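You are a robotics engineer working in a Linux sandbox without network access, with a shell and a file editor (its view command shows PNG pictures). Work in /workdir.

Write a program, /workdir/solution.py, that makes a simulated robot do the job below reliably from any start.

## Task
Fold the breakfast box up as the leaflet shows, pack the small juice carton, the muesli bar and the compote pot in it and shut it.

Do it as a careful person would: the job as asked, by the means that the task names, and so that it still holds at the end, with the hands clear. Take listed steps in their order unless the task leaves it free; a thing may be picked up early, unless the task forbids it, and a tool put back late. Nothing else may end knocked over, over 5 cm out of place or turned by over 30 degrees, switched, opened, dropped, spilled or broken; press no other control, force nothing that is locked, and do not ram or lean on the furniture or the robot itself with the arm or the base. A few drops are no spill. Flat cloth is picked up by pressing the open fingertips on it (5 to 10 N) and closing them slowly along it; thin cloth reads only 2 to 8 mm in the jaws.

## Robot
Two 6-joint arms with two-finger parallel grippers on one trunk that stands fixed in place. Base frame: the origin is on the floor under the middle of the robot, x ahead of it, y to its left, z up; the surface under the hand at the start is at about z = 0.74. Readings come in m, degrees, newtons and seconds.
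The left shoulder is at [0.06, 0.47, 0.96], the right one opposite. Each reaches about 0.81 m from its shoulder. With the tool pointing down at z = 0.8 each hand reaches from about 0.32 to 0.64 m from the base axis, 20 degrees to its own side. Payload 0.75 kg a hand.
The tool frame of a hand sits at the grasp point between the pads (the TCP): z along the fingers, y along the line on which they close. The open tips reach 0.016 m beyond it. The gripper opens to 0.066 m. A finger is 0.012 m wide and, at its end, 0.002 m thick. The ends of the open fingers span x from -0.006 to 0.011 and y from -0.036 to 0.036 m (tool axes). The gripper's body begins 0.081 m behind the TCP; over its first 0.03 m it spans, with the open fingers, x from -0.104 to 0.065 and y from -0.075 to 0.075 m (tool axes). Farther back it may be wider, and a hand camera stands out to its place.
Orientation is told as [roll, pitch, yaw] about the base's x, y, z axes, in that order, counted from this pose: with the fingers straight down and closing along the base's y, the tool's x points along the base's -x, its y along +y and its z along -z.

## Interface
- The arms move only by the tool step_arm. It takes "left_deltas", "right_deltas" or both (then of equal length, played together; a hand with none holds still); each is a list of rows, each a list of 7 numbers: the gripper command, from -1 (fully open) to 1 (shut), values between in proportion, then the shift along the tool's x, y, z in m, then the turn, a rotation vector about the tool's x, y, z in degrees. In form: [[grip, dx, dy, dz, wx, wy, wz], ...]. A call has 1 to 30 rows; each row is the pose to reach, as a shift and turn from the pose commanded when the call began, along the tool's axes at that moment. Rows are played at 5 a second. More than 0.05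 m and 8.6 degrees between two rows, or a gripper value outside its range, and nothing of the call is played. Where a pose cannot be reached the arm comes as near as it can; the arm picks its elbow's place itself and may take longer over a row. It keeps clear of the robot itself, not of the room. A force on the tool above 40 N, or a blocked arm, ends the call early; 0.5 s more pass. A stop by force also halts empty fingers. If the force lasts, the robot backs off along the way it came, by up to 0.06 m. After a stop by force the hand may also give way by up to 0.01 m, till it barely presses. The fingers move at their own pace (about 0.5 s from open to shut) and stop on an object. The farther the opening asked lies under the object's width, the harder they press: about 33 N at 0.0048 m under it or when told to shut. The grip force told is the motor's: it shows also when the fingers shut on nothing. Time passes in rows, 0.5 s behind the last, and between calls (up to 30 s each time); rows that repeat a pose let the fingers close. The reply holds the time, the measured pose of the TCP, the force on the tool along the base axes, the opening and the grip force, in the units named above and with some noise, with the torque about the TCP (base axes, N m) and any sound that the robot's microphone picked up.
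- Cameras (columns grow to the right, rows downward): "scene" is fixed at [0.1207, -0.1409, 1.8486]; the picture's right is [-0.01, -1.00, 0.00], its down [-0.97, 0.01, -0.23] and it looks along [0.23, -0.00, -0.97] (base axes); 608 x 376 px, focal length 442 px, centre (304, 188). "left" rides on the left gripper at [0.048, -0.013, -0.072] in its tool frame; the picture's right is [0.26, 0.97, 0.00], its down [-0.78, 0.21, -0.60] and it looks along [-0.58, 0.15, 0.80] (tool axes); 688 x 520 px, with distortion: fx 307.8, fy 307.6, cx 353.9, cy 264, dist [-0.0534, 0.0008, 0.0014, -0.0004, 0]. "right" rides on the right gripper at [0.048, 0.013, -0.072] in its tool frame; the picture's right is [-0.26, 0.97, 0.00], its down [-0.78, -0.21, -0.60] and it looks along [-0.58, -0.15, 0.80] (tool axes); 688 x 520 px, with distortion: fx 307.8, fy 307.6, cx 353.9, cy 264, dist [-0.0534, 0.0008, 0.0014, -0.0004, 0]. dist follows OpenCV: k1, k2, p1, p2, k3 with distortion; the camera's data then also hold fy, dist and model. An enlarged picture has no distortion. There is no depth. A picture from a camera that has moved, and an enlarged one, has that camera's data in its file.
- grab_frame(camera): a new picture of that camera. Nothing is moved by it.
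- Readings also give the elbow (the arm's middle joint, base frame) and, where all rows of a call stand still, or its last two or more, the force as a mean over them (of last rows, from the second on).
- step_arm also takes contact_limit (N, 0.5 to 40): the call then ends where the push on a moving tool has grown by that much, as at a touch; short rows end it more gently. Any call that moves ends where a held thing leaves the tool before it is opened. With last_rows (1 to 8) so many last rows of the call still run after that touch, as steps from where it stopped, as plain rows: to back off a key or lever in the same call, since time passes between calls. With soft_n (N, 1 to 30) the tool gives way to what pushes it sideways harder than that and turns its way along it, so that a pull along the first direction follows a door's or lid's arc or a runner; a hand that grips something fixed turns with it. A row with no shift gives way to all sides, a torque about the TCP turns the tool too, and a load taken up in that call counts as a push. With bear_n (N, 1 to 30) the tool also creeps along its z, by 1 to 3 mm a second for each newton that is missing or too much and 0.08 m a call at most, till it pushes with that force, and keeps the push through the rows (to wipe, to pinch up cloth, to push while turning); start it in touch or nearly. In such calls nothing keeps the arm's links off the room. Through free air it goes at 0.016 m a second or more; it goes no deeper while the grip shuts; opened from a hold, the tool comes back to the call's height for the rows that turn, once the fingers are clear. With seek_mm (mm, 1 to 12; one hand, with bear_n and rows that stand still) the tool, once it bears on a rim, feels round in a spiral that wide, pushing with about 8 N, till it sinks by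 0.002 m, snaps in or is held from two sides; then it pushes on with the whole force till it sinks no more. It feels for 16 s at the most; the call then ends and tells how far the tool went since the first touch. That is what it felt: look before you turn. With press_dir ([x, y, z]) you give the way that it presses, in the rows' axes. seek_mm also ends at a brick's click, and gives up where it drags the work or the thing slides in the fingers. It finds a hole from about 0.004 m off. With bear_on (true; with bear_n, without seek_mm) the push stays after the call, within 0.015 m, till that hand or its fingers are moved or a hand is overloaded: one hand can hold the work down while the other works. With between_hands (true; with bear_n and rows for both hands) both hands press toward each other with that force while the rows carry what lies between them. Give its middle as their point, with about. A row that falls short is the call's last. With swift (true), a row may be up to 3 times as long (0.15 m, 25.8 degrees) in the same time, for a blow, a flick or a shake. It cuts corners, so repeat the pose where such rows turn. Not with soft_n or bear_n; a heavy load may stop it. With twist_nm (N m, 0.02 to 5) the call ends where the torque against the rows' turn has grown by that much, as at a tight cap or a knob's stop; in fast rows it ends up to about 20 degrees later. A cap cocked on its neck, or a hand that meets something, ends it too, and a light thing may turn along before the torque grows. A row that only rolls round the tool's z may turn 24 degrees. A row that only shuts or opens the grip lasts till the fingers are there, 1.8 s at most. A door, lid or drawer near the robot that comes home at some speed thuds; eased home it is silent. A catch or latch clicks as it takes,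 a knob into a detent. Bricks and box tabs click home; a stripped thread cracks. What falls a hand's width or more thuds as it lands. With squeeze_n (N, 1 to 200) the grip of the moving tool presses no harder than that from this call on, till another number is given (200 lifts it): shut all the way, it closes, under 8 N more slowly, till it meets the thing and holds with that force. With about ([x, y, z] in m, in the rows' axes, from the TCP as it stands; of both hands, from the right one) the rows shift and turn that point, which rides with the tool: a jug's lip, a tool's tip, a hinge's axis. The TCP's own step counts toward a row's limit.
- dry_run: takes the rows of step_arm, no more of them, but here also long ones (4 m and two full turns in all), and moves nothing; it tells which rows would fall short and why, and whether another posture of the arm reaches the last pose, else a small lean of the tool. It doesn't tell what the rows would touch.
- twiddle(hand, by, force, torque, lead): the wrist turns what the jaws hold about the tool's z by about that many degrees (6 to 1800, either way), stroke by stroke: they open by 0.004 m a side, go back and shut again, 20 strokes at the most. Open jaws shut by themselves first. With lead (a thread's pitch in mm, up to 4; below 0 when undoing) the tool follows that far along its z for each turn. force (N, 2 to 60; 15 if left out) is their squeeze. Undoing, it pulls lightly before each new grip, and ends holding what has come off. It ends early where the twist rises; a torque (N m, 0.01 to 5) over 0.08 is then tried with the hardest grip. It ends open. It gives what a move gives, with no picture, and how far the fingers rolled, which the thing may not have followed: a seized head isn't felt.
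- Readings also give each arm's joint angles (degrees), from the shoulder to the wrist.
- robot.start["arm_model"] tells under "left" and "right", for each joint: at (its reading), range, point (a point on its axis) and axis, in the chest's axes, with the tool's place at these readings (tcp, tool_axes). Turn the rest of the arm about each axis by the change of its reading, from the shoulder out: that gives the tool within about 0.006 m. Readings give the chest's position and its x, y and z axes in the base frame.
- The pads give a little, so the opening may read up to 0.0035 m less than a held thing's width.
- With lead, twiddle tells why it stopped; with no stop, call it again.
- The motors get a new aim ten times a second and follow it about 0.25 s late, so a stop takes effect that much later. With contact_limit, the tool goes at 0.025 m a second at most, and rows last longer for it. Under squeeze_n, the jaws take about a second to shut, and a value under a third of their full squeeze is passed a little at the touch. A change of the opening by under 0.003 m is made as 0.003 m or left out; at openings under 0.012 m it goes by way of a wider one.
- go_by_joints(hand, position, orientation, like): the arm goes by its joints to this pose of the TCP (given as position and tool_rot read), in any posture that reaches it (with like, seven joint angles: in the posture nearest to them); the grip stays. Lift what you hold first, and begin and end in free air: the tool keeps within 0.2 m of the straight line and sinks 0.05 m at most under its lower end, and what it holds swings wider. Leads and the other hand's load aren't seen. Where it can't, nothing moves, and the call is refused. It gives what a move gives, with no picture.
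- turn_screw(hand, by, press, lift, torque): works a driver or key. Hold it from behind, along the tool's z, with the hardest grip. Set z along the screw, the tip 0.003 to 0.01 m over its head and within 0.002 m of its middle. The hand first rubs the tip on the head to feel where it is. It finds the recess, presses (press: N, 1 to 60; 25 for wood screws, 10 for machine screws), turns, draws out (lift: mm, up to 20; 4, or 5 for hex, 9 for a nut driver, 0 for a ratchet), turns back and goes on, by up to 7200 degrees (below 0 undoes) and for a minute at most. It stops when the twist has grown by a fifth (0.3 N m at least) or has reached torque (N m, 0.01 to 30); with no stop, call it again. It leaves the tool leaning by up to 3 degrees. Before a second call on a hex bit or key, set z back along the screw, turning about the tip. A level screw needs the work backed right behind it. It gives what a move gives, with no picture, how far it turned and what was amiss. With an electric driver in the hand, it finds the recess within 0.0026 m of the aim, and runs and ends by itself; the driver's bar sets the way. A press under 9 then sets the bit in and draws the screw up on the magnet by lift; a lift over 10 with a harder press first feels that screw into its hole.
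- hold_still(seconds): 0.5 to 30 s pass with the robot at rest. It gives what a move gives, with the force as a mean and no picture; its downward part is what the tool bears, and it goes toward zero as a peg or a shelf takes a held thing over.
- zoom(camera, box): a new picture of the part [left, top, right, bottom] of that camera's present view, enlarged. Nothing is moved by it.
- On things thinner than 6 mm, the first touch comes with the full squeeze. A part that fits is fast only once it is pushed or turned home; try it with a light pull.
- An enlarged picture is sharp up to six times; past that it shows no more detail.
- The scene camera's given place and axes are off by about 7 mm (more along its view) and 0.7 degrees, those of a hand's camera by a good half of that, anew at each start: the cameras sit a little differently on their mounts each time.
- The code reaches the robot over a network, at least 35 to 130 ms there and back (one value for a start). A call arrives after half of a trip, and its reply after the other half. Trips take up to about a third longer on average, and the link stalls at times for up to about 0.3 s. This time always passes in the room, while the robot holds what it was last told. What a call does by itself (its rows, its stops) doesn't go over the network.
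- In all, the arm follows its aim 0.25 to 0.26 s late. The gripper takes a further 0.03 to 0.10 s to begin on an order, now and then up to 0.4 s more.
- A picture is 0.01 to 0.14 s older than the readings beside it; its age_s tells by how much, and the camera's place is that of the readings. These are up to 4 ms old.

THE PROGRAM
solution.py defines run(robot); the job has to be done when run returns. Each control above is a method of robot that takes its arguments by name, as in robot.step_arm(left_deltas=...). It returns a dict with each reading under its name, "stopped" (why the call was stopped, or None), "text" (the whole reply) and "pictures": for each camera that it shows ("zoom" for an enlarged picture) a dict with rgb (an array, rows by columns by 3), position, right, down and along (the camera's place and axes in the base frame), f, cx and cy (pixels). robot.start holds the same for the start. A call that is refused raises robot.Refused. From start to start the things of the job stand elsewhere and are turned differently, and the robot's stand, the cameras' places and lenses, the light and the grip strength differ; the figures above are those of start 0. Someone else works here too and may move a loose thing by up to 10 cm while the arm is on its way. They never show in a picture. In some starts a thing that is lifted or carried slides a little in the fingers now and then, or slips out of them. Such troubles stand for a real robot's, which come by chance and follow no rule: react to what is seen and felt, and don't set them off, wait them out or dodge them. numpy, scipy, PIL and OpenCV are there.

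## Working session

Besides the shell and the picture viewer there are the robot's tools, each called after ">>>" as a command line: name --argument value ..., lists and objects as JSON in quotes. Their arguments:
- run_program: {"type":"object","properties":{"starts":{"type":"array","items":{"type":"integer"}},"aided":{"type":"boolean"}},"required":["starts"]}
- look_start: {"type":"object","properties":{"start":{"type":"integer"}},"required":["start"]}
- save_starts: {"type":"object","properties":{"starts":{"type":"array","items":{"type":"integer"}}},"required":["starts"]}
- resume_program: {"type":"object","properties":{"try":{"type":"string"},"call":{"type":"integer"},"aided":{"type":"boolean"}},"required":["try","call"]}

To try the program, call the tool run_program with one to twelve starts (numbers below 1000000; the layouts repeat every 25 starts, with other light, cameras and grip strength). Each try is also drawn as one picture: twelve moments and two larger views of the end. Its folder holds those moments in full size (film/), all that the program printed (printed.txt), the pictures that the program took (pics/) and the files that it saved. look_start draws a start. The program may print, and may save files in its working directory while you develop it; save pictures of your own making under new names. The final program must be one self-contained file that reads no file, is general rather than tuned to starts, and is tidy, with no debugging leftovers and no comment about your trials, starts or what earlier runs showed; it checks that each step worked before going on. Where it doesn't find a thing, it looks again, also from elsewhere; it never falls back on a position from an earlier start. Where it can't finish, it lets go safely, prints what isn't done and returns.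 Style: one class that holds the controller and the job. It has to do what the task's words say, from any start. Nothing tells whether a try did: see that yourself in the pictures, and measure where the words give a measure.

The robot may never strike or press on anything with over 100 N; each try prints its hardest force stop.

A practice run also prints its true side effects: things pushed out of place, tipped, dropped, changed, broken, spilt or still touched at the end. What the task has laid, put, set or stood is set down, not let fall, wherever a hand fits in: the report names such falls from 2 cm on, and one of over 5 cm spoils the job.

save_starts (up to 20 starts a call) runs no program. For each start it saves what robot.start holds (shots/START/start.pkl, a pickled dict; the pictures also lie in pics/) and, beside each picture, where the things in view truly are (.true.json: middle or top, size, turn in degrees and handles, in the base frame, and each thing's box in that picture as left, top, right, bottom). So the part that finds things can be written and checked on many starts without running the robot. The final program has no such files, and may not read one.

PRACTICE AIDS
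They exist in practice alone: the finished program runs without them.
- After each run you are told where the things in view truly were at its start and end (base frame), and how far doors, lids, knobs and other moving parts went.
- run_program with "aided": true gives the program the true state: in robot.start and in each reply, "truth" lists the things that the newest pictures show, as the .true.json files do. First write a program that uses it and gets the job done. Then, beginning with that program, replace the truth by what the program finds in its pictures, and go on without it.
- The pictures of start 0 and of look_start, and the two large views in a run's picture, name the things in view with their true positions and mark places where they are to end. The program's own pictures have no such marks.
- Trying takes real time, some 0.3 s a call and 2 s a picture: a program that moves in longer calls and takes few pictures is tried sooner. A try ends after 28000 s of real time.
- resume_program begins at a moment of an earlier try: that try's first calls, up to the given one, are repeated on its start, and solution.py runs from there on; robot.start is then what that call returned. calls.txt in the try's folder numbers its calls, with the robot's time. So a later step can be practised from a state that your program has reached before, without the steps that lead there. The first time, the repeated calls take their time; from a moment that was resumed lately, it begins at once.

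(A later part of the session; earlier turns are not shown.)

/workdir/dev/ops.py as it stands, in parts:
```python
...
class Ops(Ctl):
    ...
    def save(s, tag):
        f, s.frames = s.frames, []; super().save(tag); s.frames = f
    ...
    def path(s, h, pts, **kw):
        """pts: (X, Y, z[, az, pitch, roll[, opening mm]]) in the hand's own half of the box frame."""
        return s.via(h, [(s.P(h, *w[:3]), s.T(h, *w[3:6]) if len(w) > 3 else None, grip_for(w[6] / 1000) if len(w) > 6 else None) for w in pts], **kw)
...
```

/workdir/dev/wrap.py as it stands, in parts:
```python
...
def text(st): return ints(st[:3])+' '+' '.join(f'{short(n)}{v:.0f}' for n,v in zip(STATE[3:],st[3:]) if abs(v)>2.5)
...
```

View /workdir/dev/ends0.png

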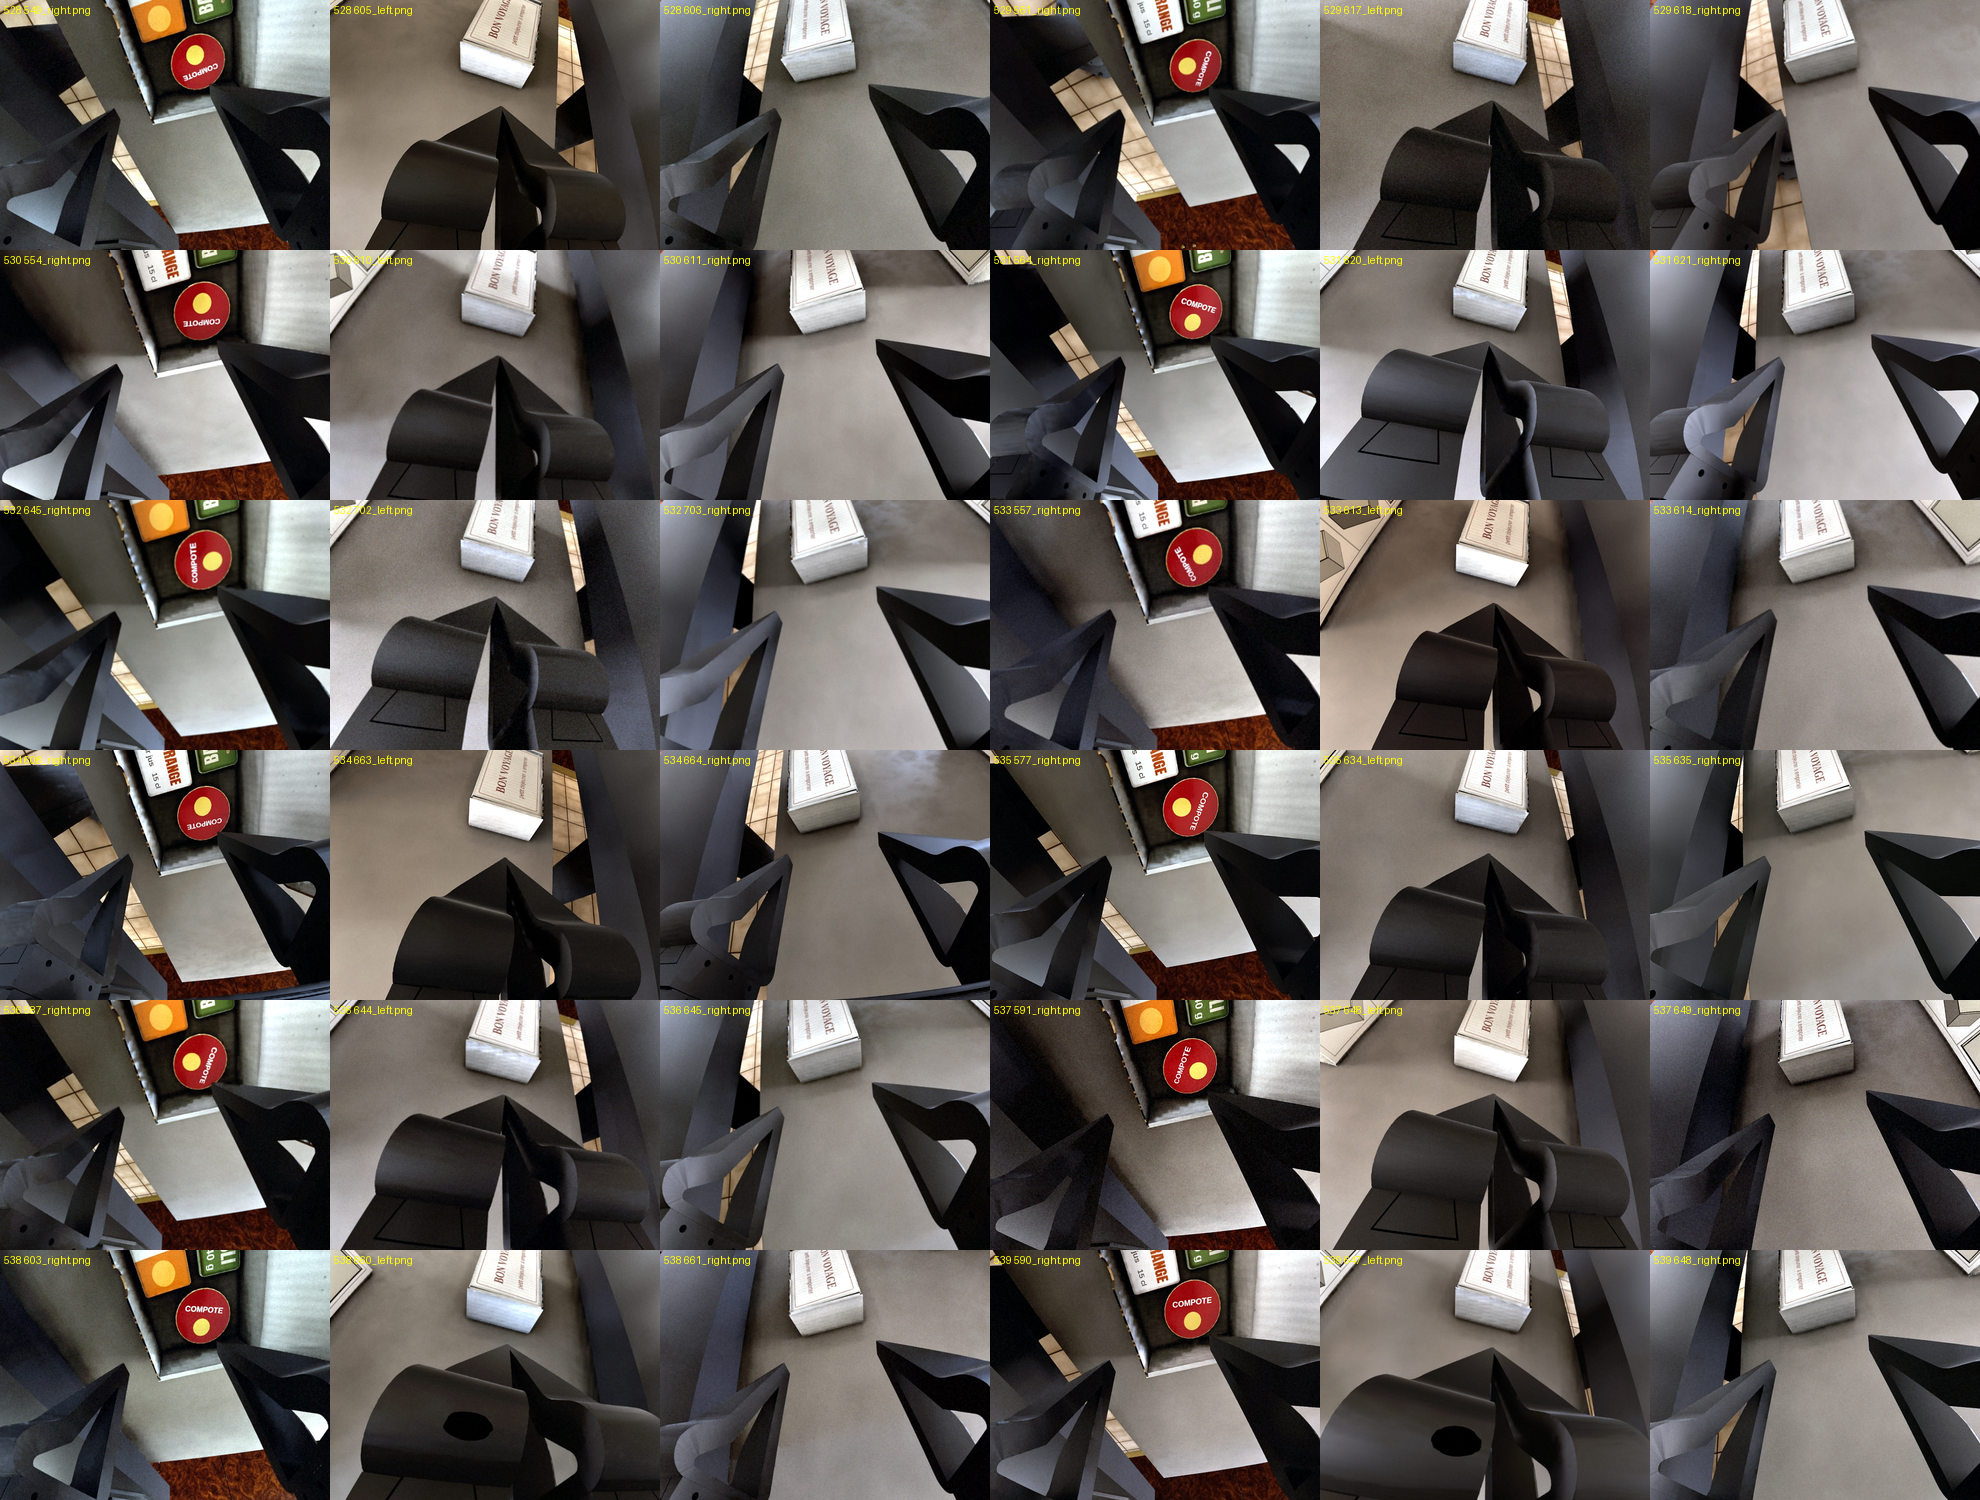

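```bash
cd /workdir; sed -n 1,16p solution.py; echo ...; grep -n "#" solution.py | cut -c1-170 | sed 's/.*#/#/' ; grep -n "print(" solution.py; grep -c "^class " solution.py; grep -niE "start [0-9]|trial|earlier run|debug|todo" solution.py; tail -75 solution.py; python - <<'EOF'
import ast,re
s=open('solution.py').read(); t=ast.parse(s)
names=[n.name for n in ast.walk(t) if isinstance(n,ast.FunctionDef)]+[x.id for n in t.body if isinstance(n,ast.Assign) for x in ast.walk(n.targets[0]) if isinstance(x,ast.Name)]
print('unused:',[n for n in names if len(re.findall(r'\b'+n+r'\b',s))<2])
EOF
```

```text
"""Folds the breakfast box, packs the juice, the bar and the pot in it, and shuts it.

The base frame is in metres. The box frame is in millimetres: its origin is the middle of the box's floor, X points
to the right, Y toward the lid. Where a hand is named, X points to that hand's side. Angles are in degrees.
"""
from contextlib import suppress
from itertools import product
from types import SimpleNamespace

import cv2
import numpy as np
from scipy.optimize import least_squares
from scipy.spatial.transform import Rotation

# ---------------------------------------------------------------------------------------------------- the robot

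...
# ---------------------------------------------------------------------------------------------------- the robot
# the plate that carries the arms
# a straighter wrist has to spin to follow a path
# with the wrist nearer to the shoulder, forces are read far too high
# how far friction keeps a joint behind its command
# N m per radian
# between the fingertips, in the tool frame
# Parts of a hand in mm: x from, x to, y from, y to, behind the tips from, to. A finger's y counts from its pad.
# Sections through a finger in mm: behind the tip, x from, x to, thickness.
# ---------------------------------------------------------------------------------------------------- the things
# the tapered pot's tilt when it has fallen over
# the box's place in mm, its heading and the angles of its creases
# ---------------------------------------------------------------------------------------------------- pictures
# orange that is lit too brightly looks yellow
# the wall's gloss is white
# ---------------------------------------------------------------------------------------------------- the job
# How far off a camera's data may be: its arm's six joints, its place (mm) and its axes.
# Poses over the flat blank: x, distance from its middle to the hand's side, z, roll, pitch, yaw.
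# Poses from which a hand's camera looks over the table: x, distance to the hand's side, yaw, tilt.
# the flat blank is sought all round this state
# this far to each side the hands come down to the table as they fold
# fingertips' X, Y, z, lean
# where the tuck flap can be at rest
# A wall's angle as it is folded by its ear, the ear's angle there, and the slant of the fingers on the ear.
# ------------------------------------------------------------------------------------------------ moving
# ------------------------------------------------------------------------------------------------ the box frame
# ------------------------------------------------------------------------------------------------ seeing
# ------------------------------------------------------------------------------------------------ the goods
# it keeps well away from the carton on its way down, as it tips easily in the fingers
# ------------------------------------------------------------------------------------------------ folding
# ------------------------------------------------------------------------------------------------ the order of work
1889:                print(f"Trouble: {trouble}")
1922:            print(f"Trouble: {trouble}")
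1923:        print("Not done: " + ", ".join(step[0] for step in steps) if steps else "The box is folded, packed and shut.")
1
        hand = "right"
        for lid in (80, 85, 89):
            if lid > self.angle("lid"):
                self.move(hand, self.over_lid(lid, 0), step=6)
                if self.pose(hand)[0][2] > self.aim(hand)[0][2] + 0.007:
                    break
        else:
            self.press(hand, self.over_lid(91, 0)[0], 4)
        self.shift(hand, 70 * UP, step=15)

    def shut(self):
        self.stand_by(*HANDS, high=True)
        self.observe({"lid": (-60, 95)})
        if self.angle("lid") < 25:
            self.place_box(SHUTTING_PLACE)
            self.stand_by("right", high=True)
            self.lower_lid()
        if self.angle("lid") < 66:
            self.tuck_in()
        else:
            self.travel("right", *self.over_lid(self.angle("lid") - 15, 0))
        self.press_lid()
        self.box[STATE.index("tuck")] = 89
        self.stand_by(*HANDS)
        self.observe({"lid": (20, 95)})
        return self.angle("lid") > 85 - min(self.tries, 2)

    # ------------------------------------------------------------------------------------------------ the order of work

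    def attempt(self, step, *arguments):
        """Repeats a step until its own check says that it has worked."""
        for self.tries in range(6):
            try:
                if step(*arguments):
                    return True
            except (RuntimeError, self.robot.Refused) as trouble:
                print(f"Trouble: {trouble}")
                self.withdraw()
        return False

    def steps(self):
        yield "find the flat box", self.calibrate
        yield "find the table's ends", self.find_table
        yield "find the goods", self.look_around
        yield "move the goods aside", self.clear_goods
        yield "lay the flat box straight", self.align_blank
        for wall in END:
            yield f"fold up the {wall} wall", self.fold_wall, wall
        for hand in HANDS:
            for wall in END:
                yield f"fold in the {hand} {wall} ear", self.fold_ear, hand, wall
            yield "set the back wall upright", self.erect_back, hand
            yield f"roll in and lock the {hand} wall", self.fold_side, hand
        yield "bend the lid's flaps", self.bend_flaps
        yield "set the box straight", self.place_box
        for name in GOODS:
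            yield f"pack the {name}", self.pack, name
        yield "square the wings", self.square_wings
        yield "shut the lid", self.shut

    def work(self):
        steps = list(self.steps())
        while steps and self.attempt(*steps[0][1:]):
            steps.pop(0)
        try:
            if steps:
                self.withdraw()
            self.rest(*HANDS)
        except (RuntimeError, self.robot.Refused) as trouble:
            print(f"Trouble: {trouble}")
        print("Not done: " + ", ".join(step[0] for step in steps) if steps else "The box is folded, packed and shut.")


def run(robot):
    BreakfastPacker(robot).work()
unused: ['run', '__init__']
```

```bash
cd /workdir; grep -n -i -B2 -A3 "left the tool\|stop" runs/096_start534/calls.txt | cut -c1-200 | head -20; sed -n 1,3p runs/096_start534/calls.txt | cut -c1-200; ls runs/096_start534/pics/*.png | xargs -n1 basename | head -70 | tr '\n' ' '
```

```text
1 4.7 s step_arm
2 5.5 s go_by_joints
3 6.2 s go_by_joints
000_left.png 000_right.png 000_scene.png 006_scene.png 008_zoom.png 012_left.png 016_left.png 019_left.png 023_left.png 026_left.png 030_left.png 033_left.png 038_right.png 041_right.png 045_right.png 049_right.png 052_right.png 056_right.png 059_right.png 062_zoom.png 064_left.png 065_right.png 067_left.png 068_right.png 069_scene.png 071_scene.png 073_zoom.png 074_left.png 075_right.png 079_right.png 082_right.png 102_right.png 105_right.png 125_left.png 128_left.png 146_zoom.png 147_left.png 148_right.png 162_zoom.png 163_left.png 164_right.png 165_zoom.png 166_left.png 167_right.png 180_zoom.png 181_left.png 182_right.png 196_zoom.png 197_left.png 198_right.png 218_zoom.png 219_left.png 220_right.png 234_zoom.png 235_left.png 236_right.png 247_zoom.png 248_left.png 249_right.png 271_zoom.png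 272_left.png 273_right.png 286_zoom.png 287_left.png 288_right.png 296_zoom.png 297_left.png 298_right.png 304_zoom.png 305_left.png xargs: basename: terminated by signal 13
```

```bash
cd /workdir; ls runs/096_start534/pics/*.png | sed 's/.*\///' | awk -F_ '$1>=480 && $1<=610' | tr '\n' ' '; cat dev/mont.py | head -20; python - <<'EOF'
import glob,os
from PIL import Image,ImageDraw,ImageOps
ps=sorted(glob.glob('/workdir/runs/096_start534/pics/*_right.png'))
n=lambda p:int(os.path.basename(p)[:3])
ps=[p for p in ps if 505<=n(p)<=610]
o=Image.new('RGB',(6*300,-(-len(ps)//6)*226))
for i,p in enumerate(ps):
    t=ImageOps.autocontrast(Image.open(p).convert('RGB'),1).resize((300,226)); ImageDraw.Draw(t).text((3,3),os.path.basename(p),fill='yellow'); o.paste(t,(i%6*300,i//6*226))
o.save('/workdir/dev/a.png')
EOF
```

```text
486_zoom.png 487_left.png 488_right.png 491_left.png 494_left.png 503_zoom.png 504_left.png 505_right.png 510_left.png 516_left.png 521_right.png 524_right.png 545_scene.png 546_zoom.png 547_zoom.png 550_right.png 553_right.png 557_right.png 560_right.png 568_zoom.png 569_left.png 570_right.png 574_right.png 581_right.png 586_right.png 589_right.png 597_zoom.png 598_left.png 599_right.png 608_right.png import sys,glob,os
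from PIL import Image,ImageDraw,ImageOps
# usage: mont.py cols run:lo-hi ...
cols=int(sys.argv[1]); ps=[]
for a in sys.argv[2:]:
    r,rng=a.split(':')
    for part in rng.split(','):
        lo,hi=(map(int,part.split('-')) if '-' in part else (int(part),)*2)
        ps+=[p for p in sorted(glob.glob('/workdir/runs/'+r+'/pics/*.png')) if lo<=int(os.path.basename(p).split('_')[0])<=hi]
W=min(1600//cols,640);H=W*3//4
im=Image.new('RGB',(cols*W,-(-len(ps)//cols)*H))
for i,p in enumerate(ps):
    t=ImageOps.autocontrast(Image.open(p).convert('RGB'),1).point(lambda v:255*(v/255)**0.7); t.thumbnail((W,H),Image.LANCZOS)
    ImageDraw.Draw(t).text((4,4),p.split('start')[-1].replace('/pics/',' '),fill=(255,255,0)); im.paste(t,(i%cols*W,i//cols*H))
im.save('/workdir/dev/a.png'); print(len(ps))
```

View /workdir/dev/a.png

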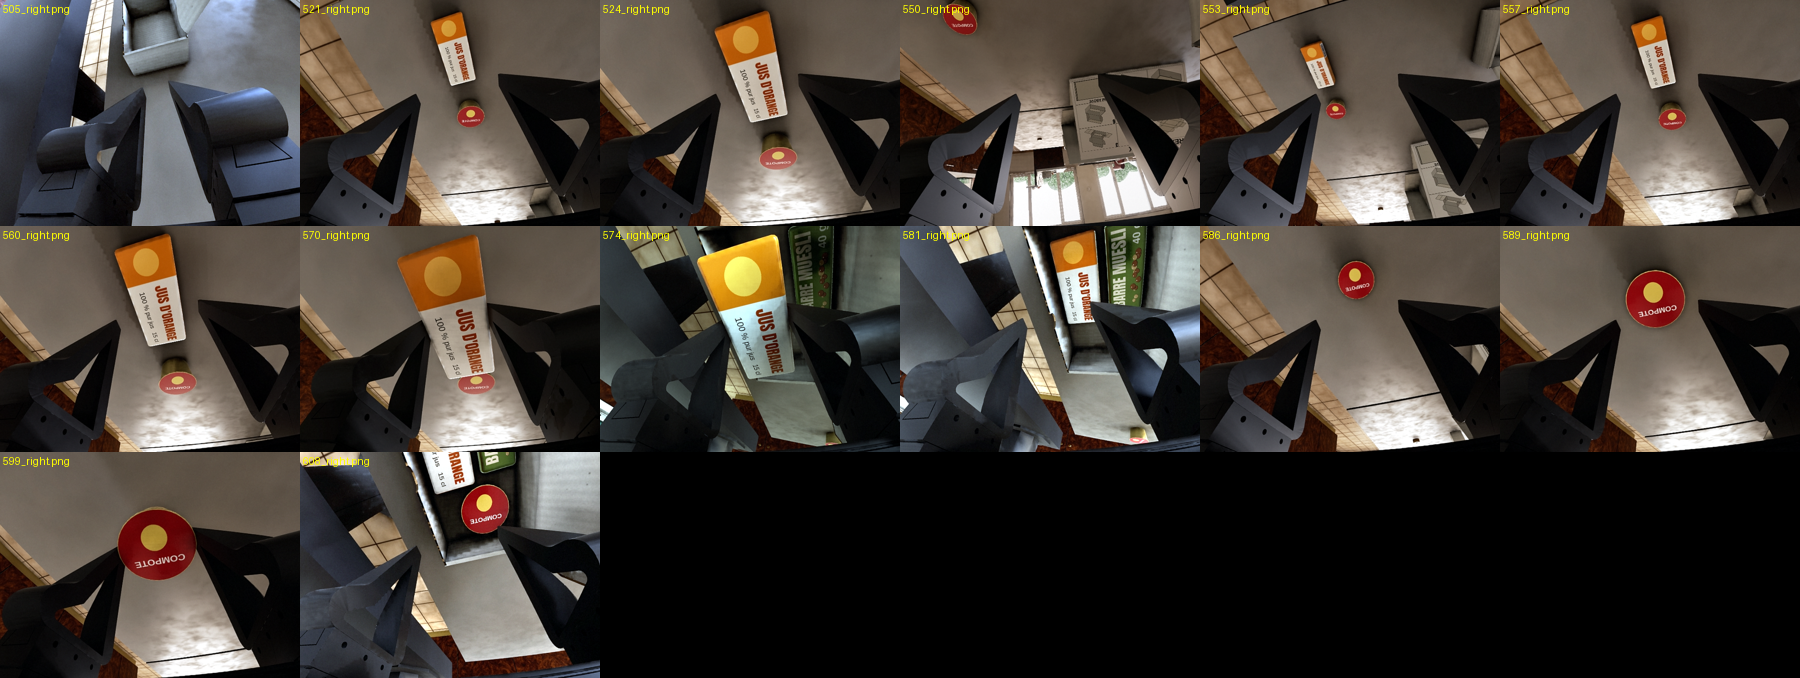

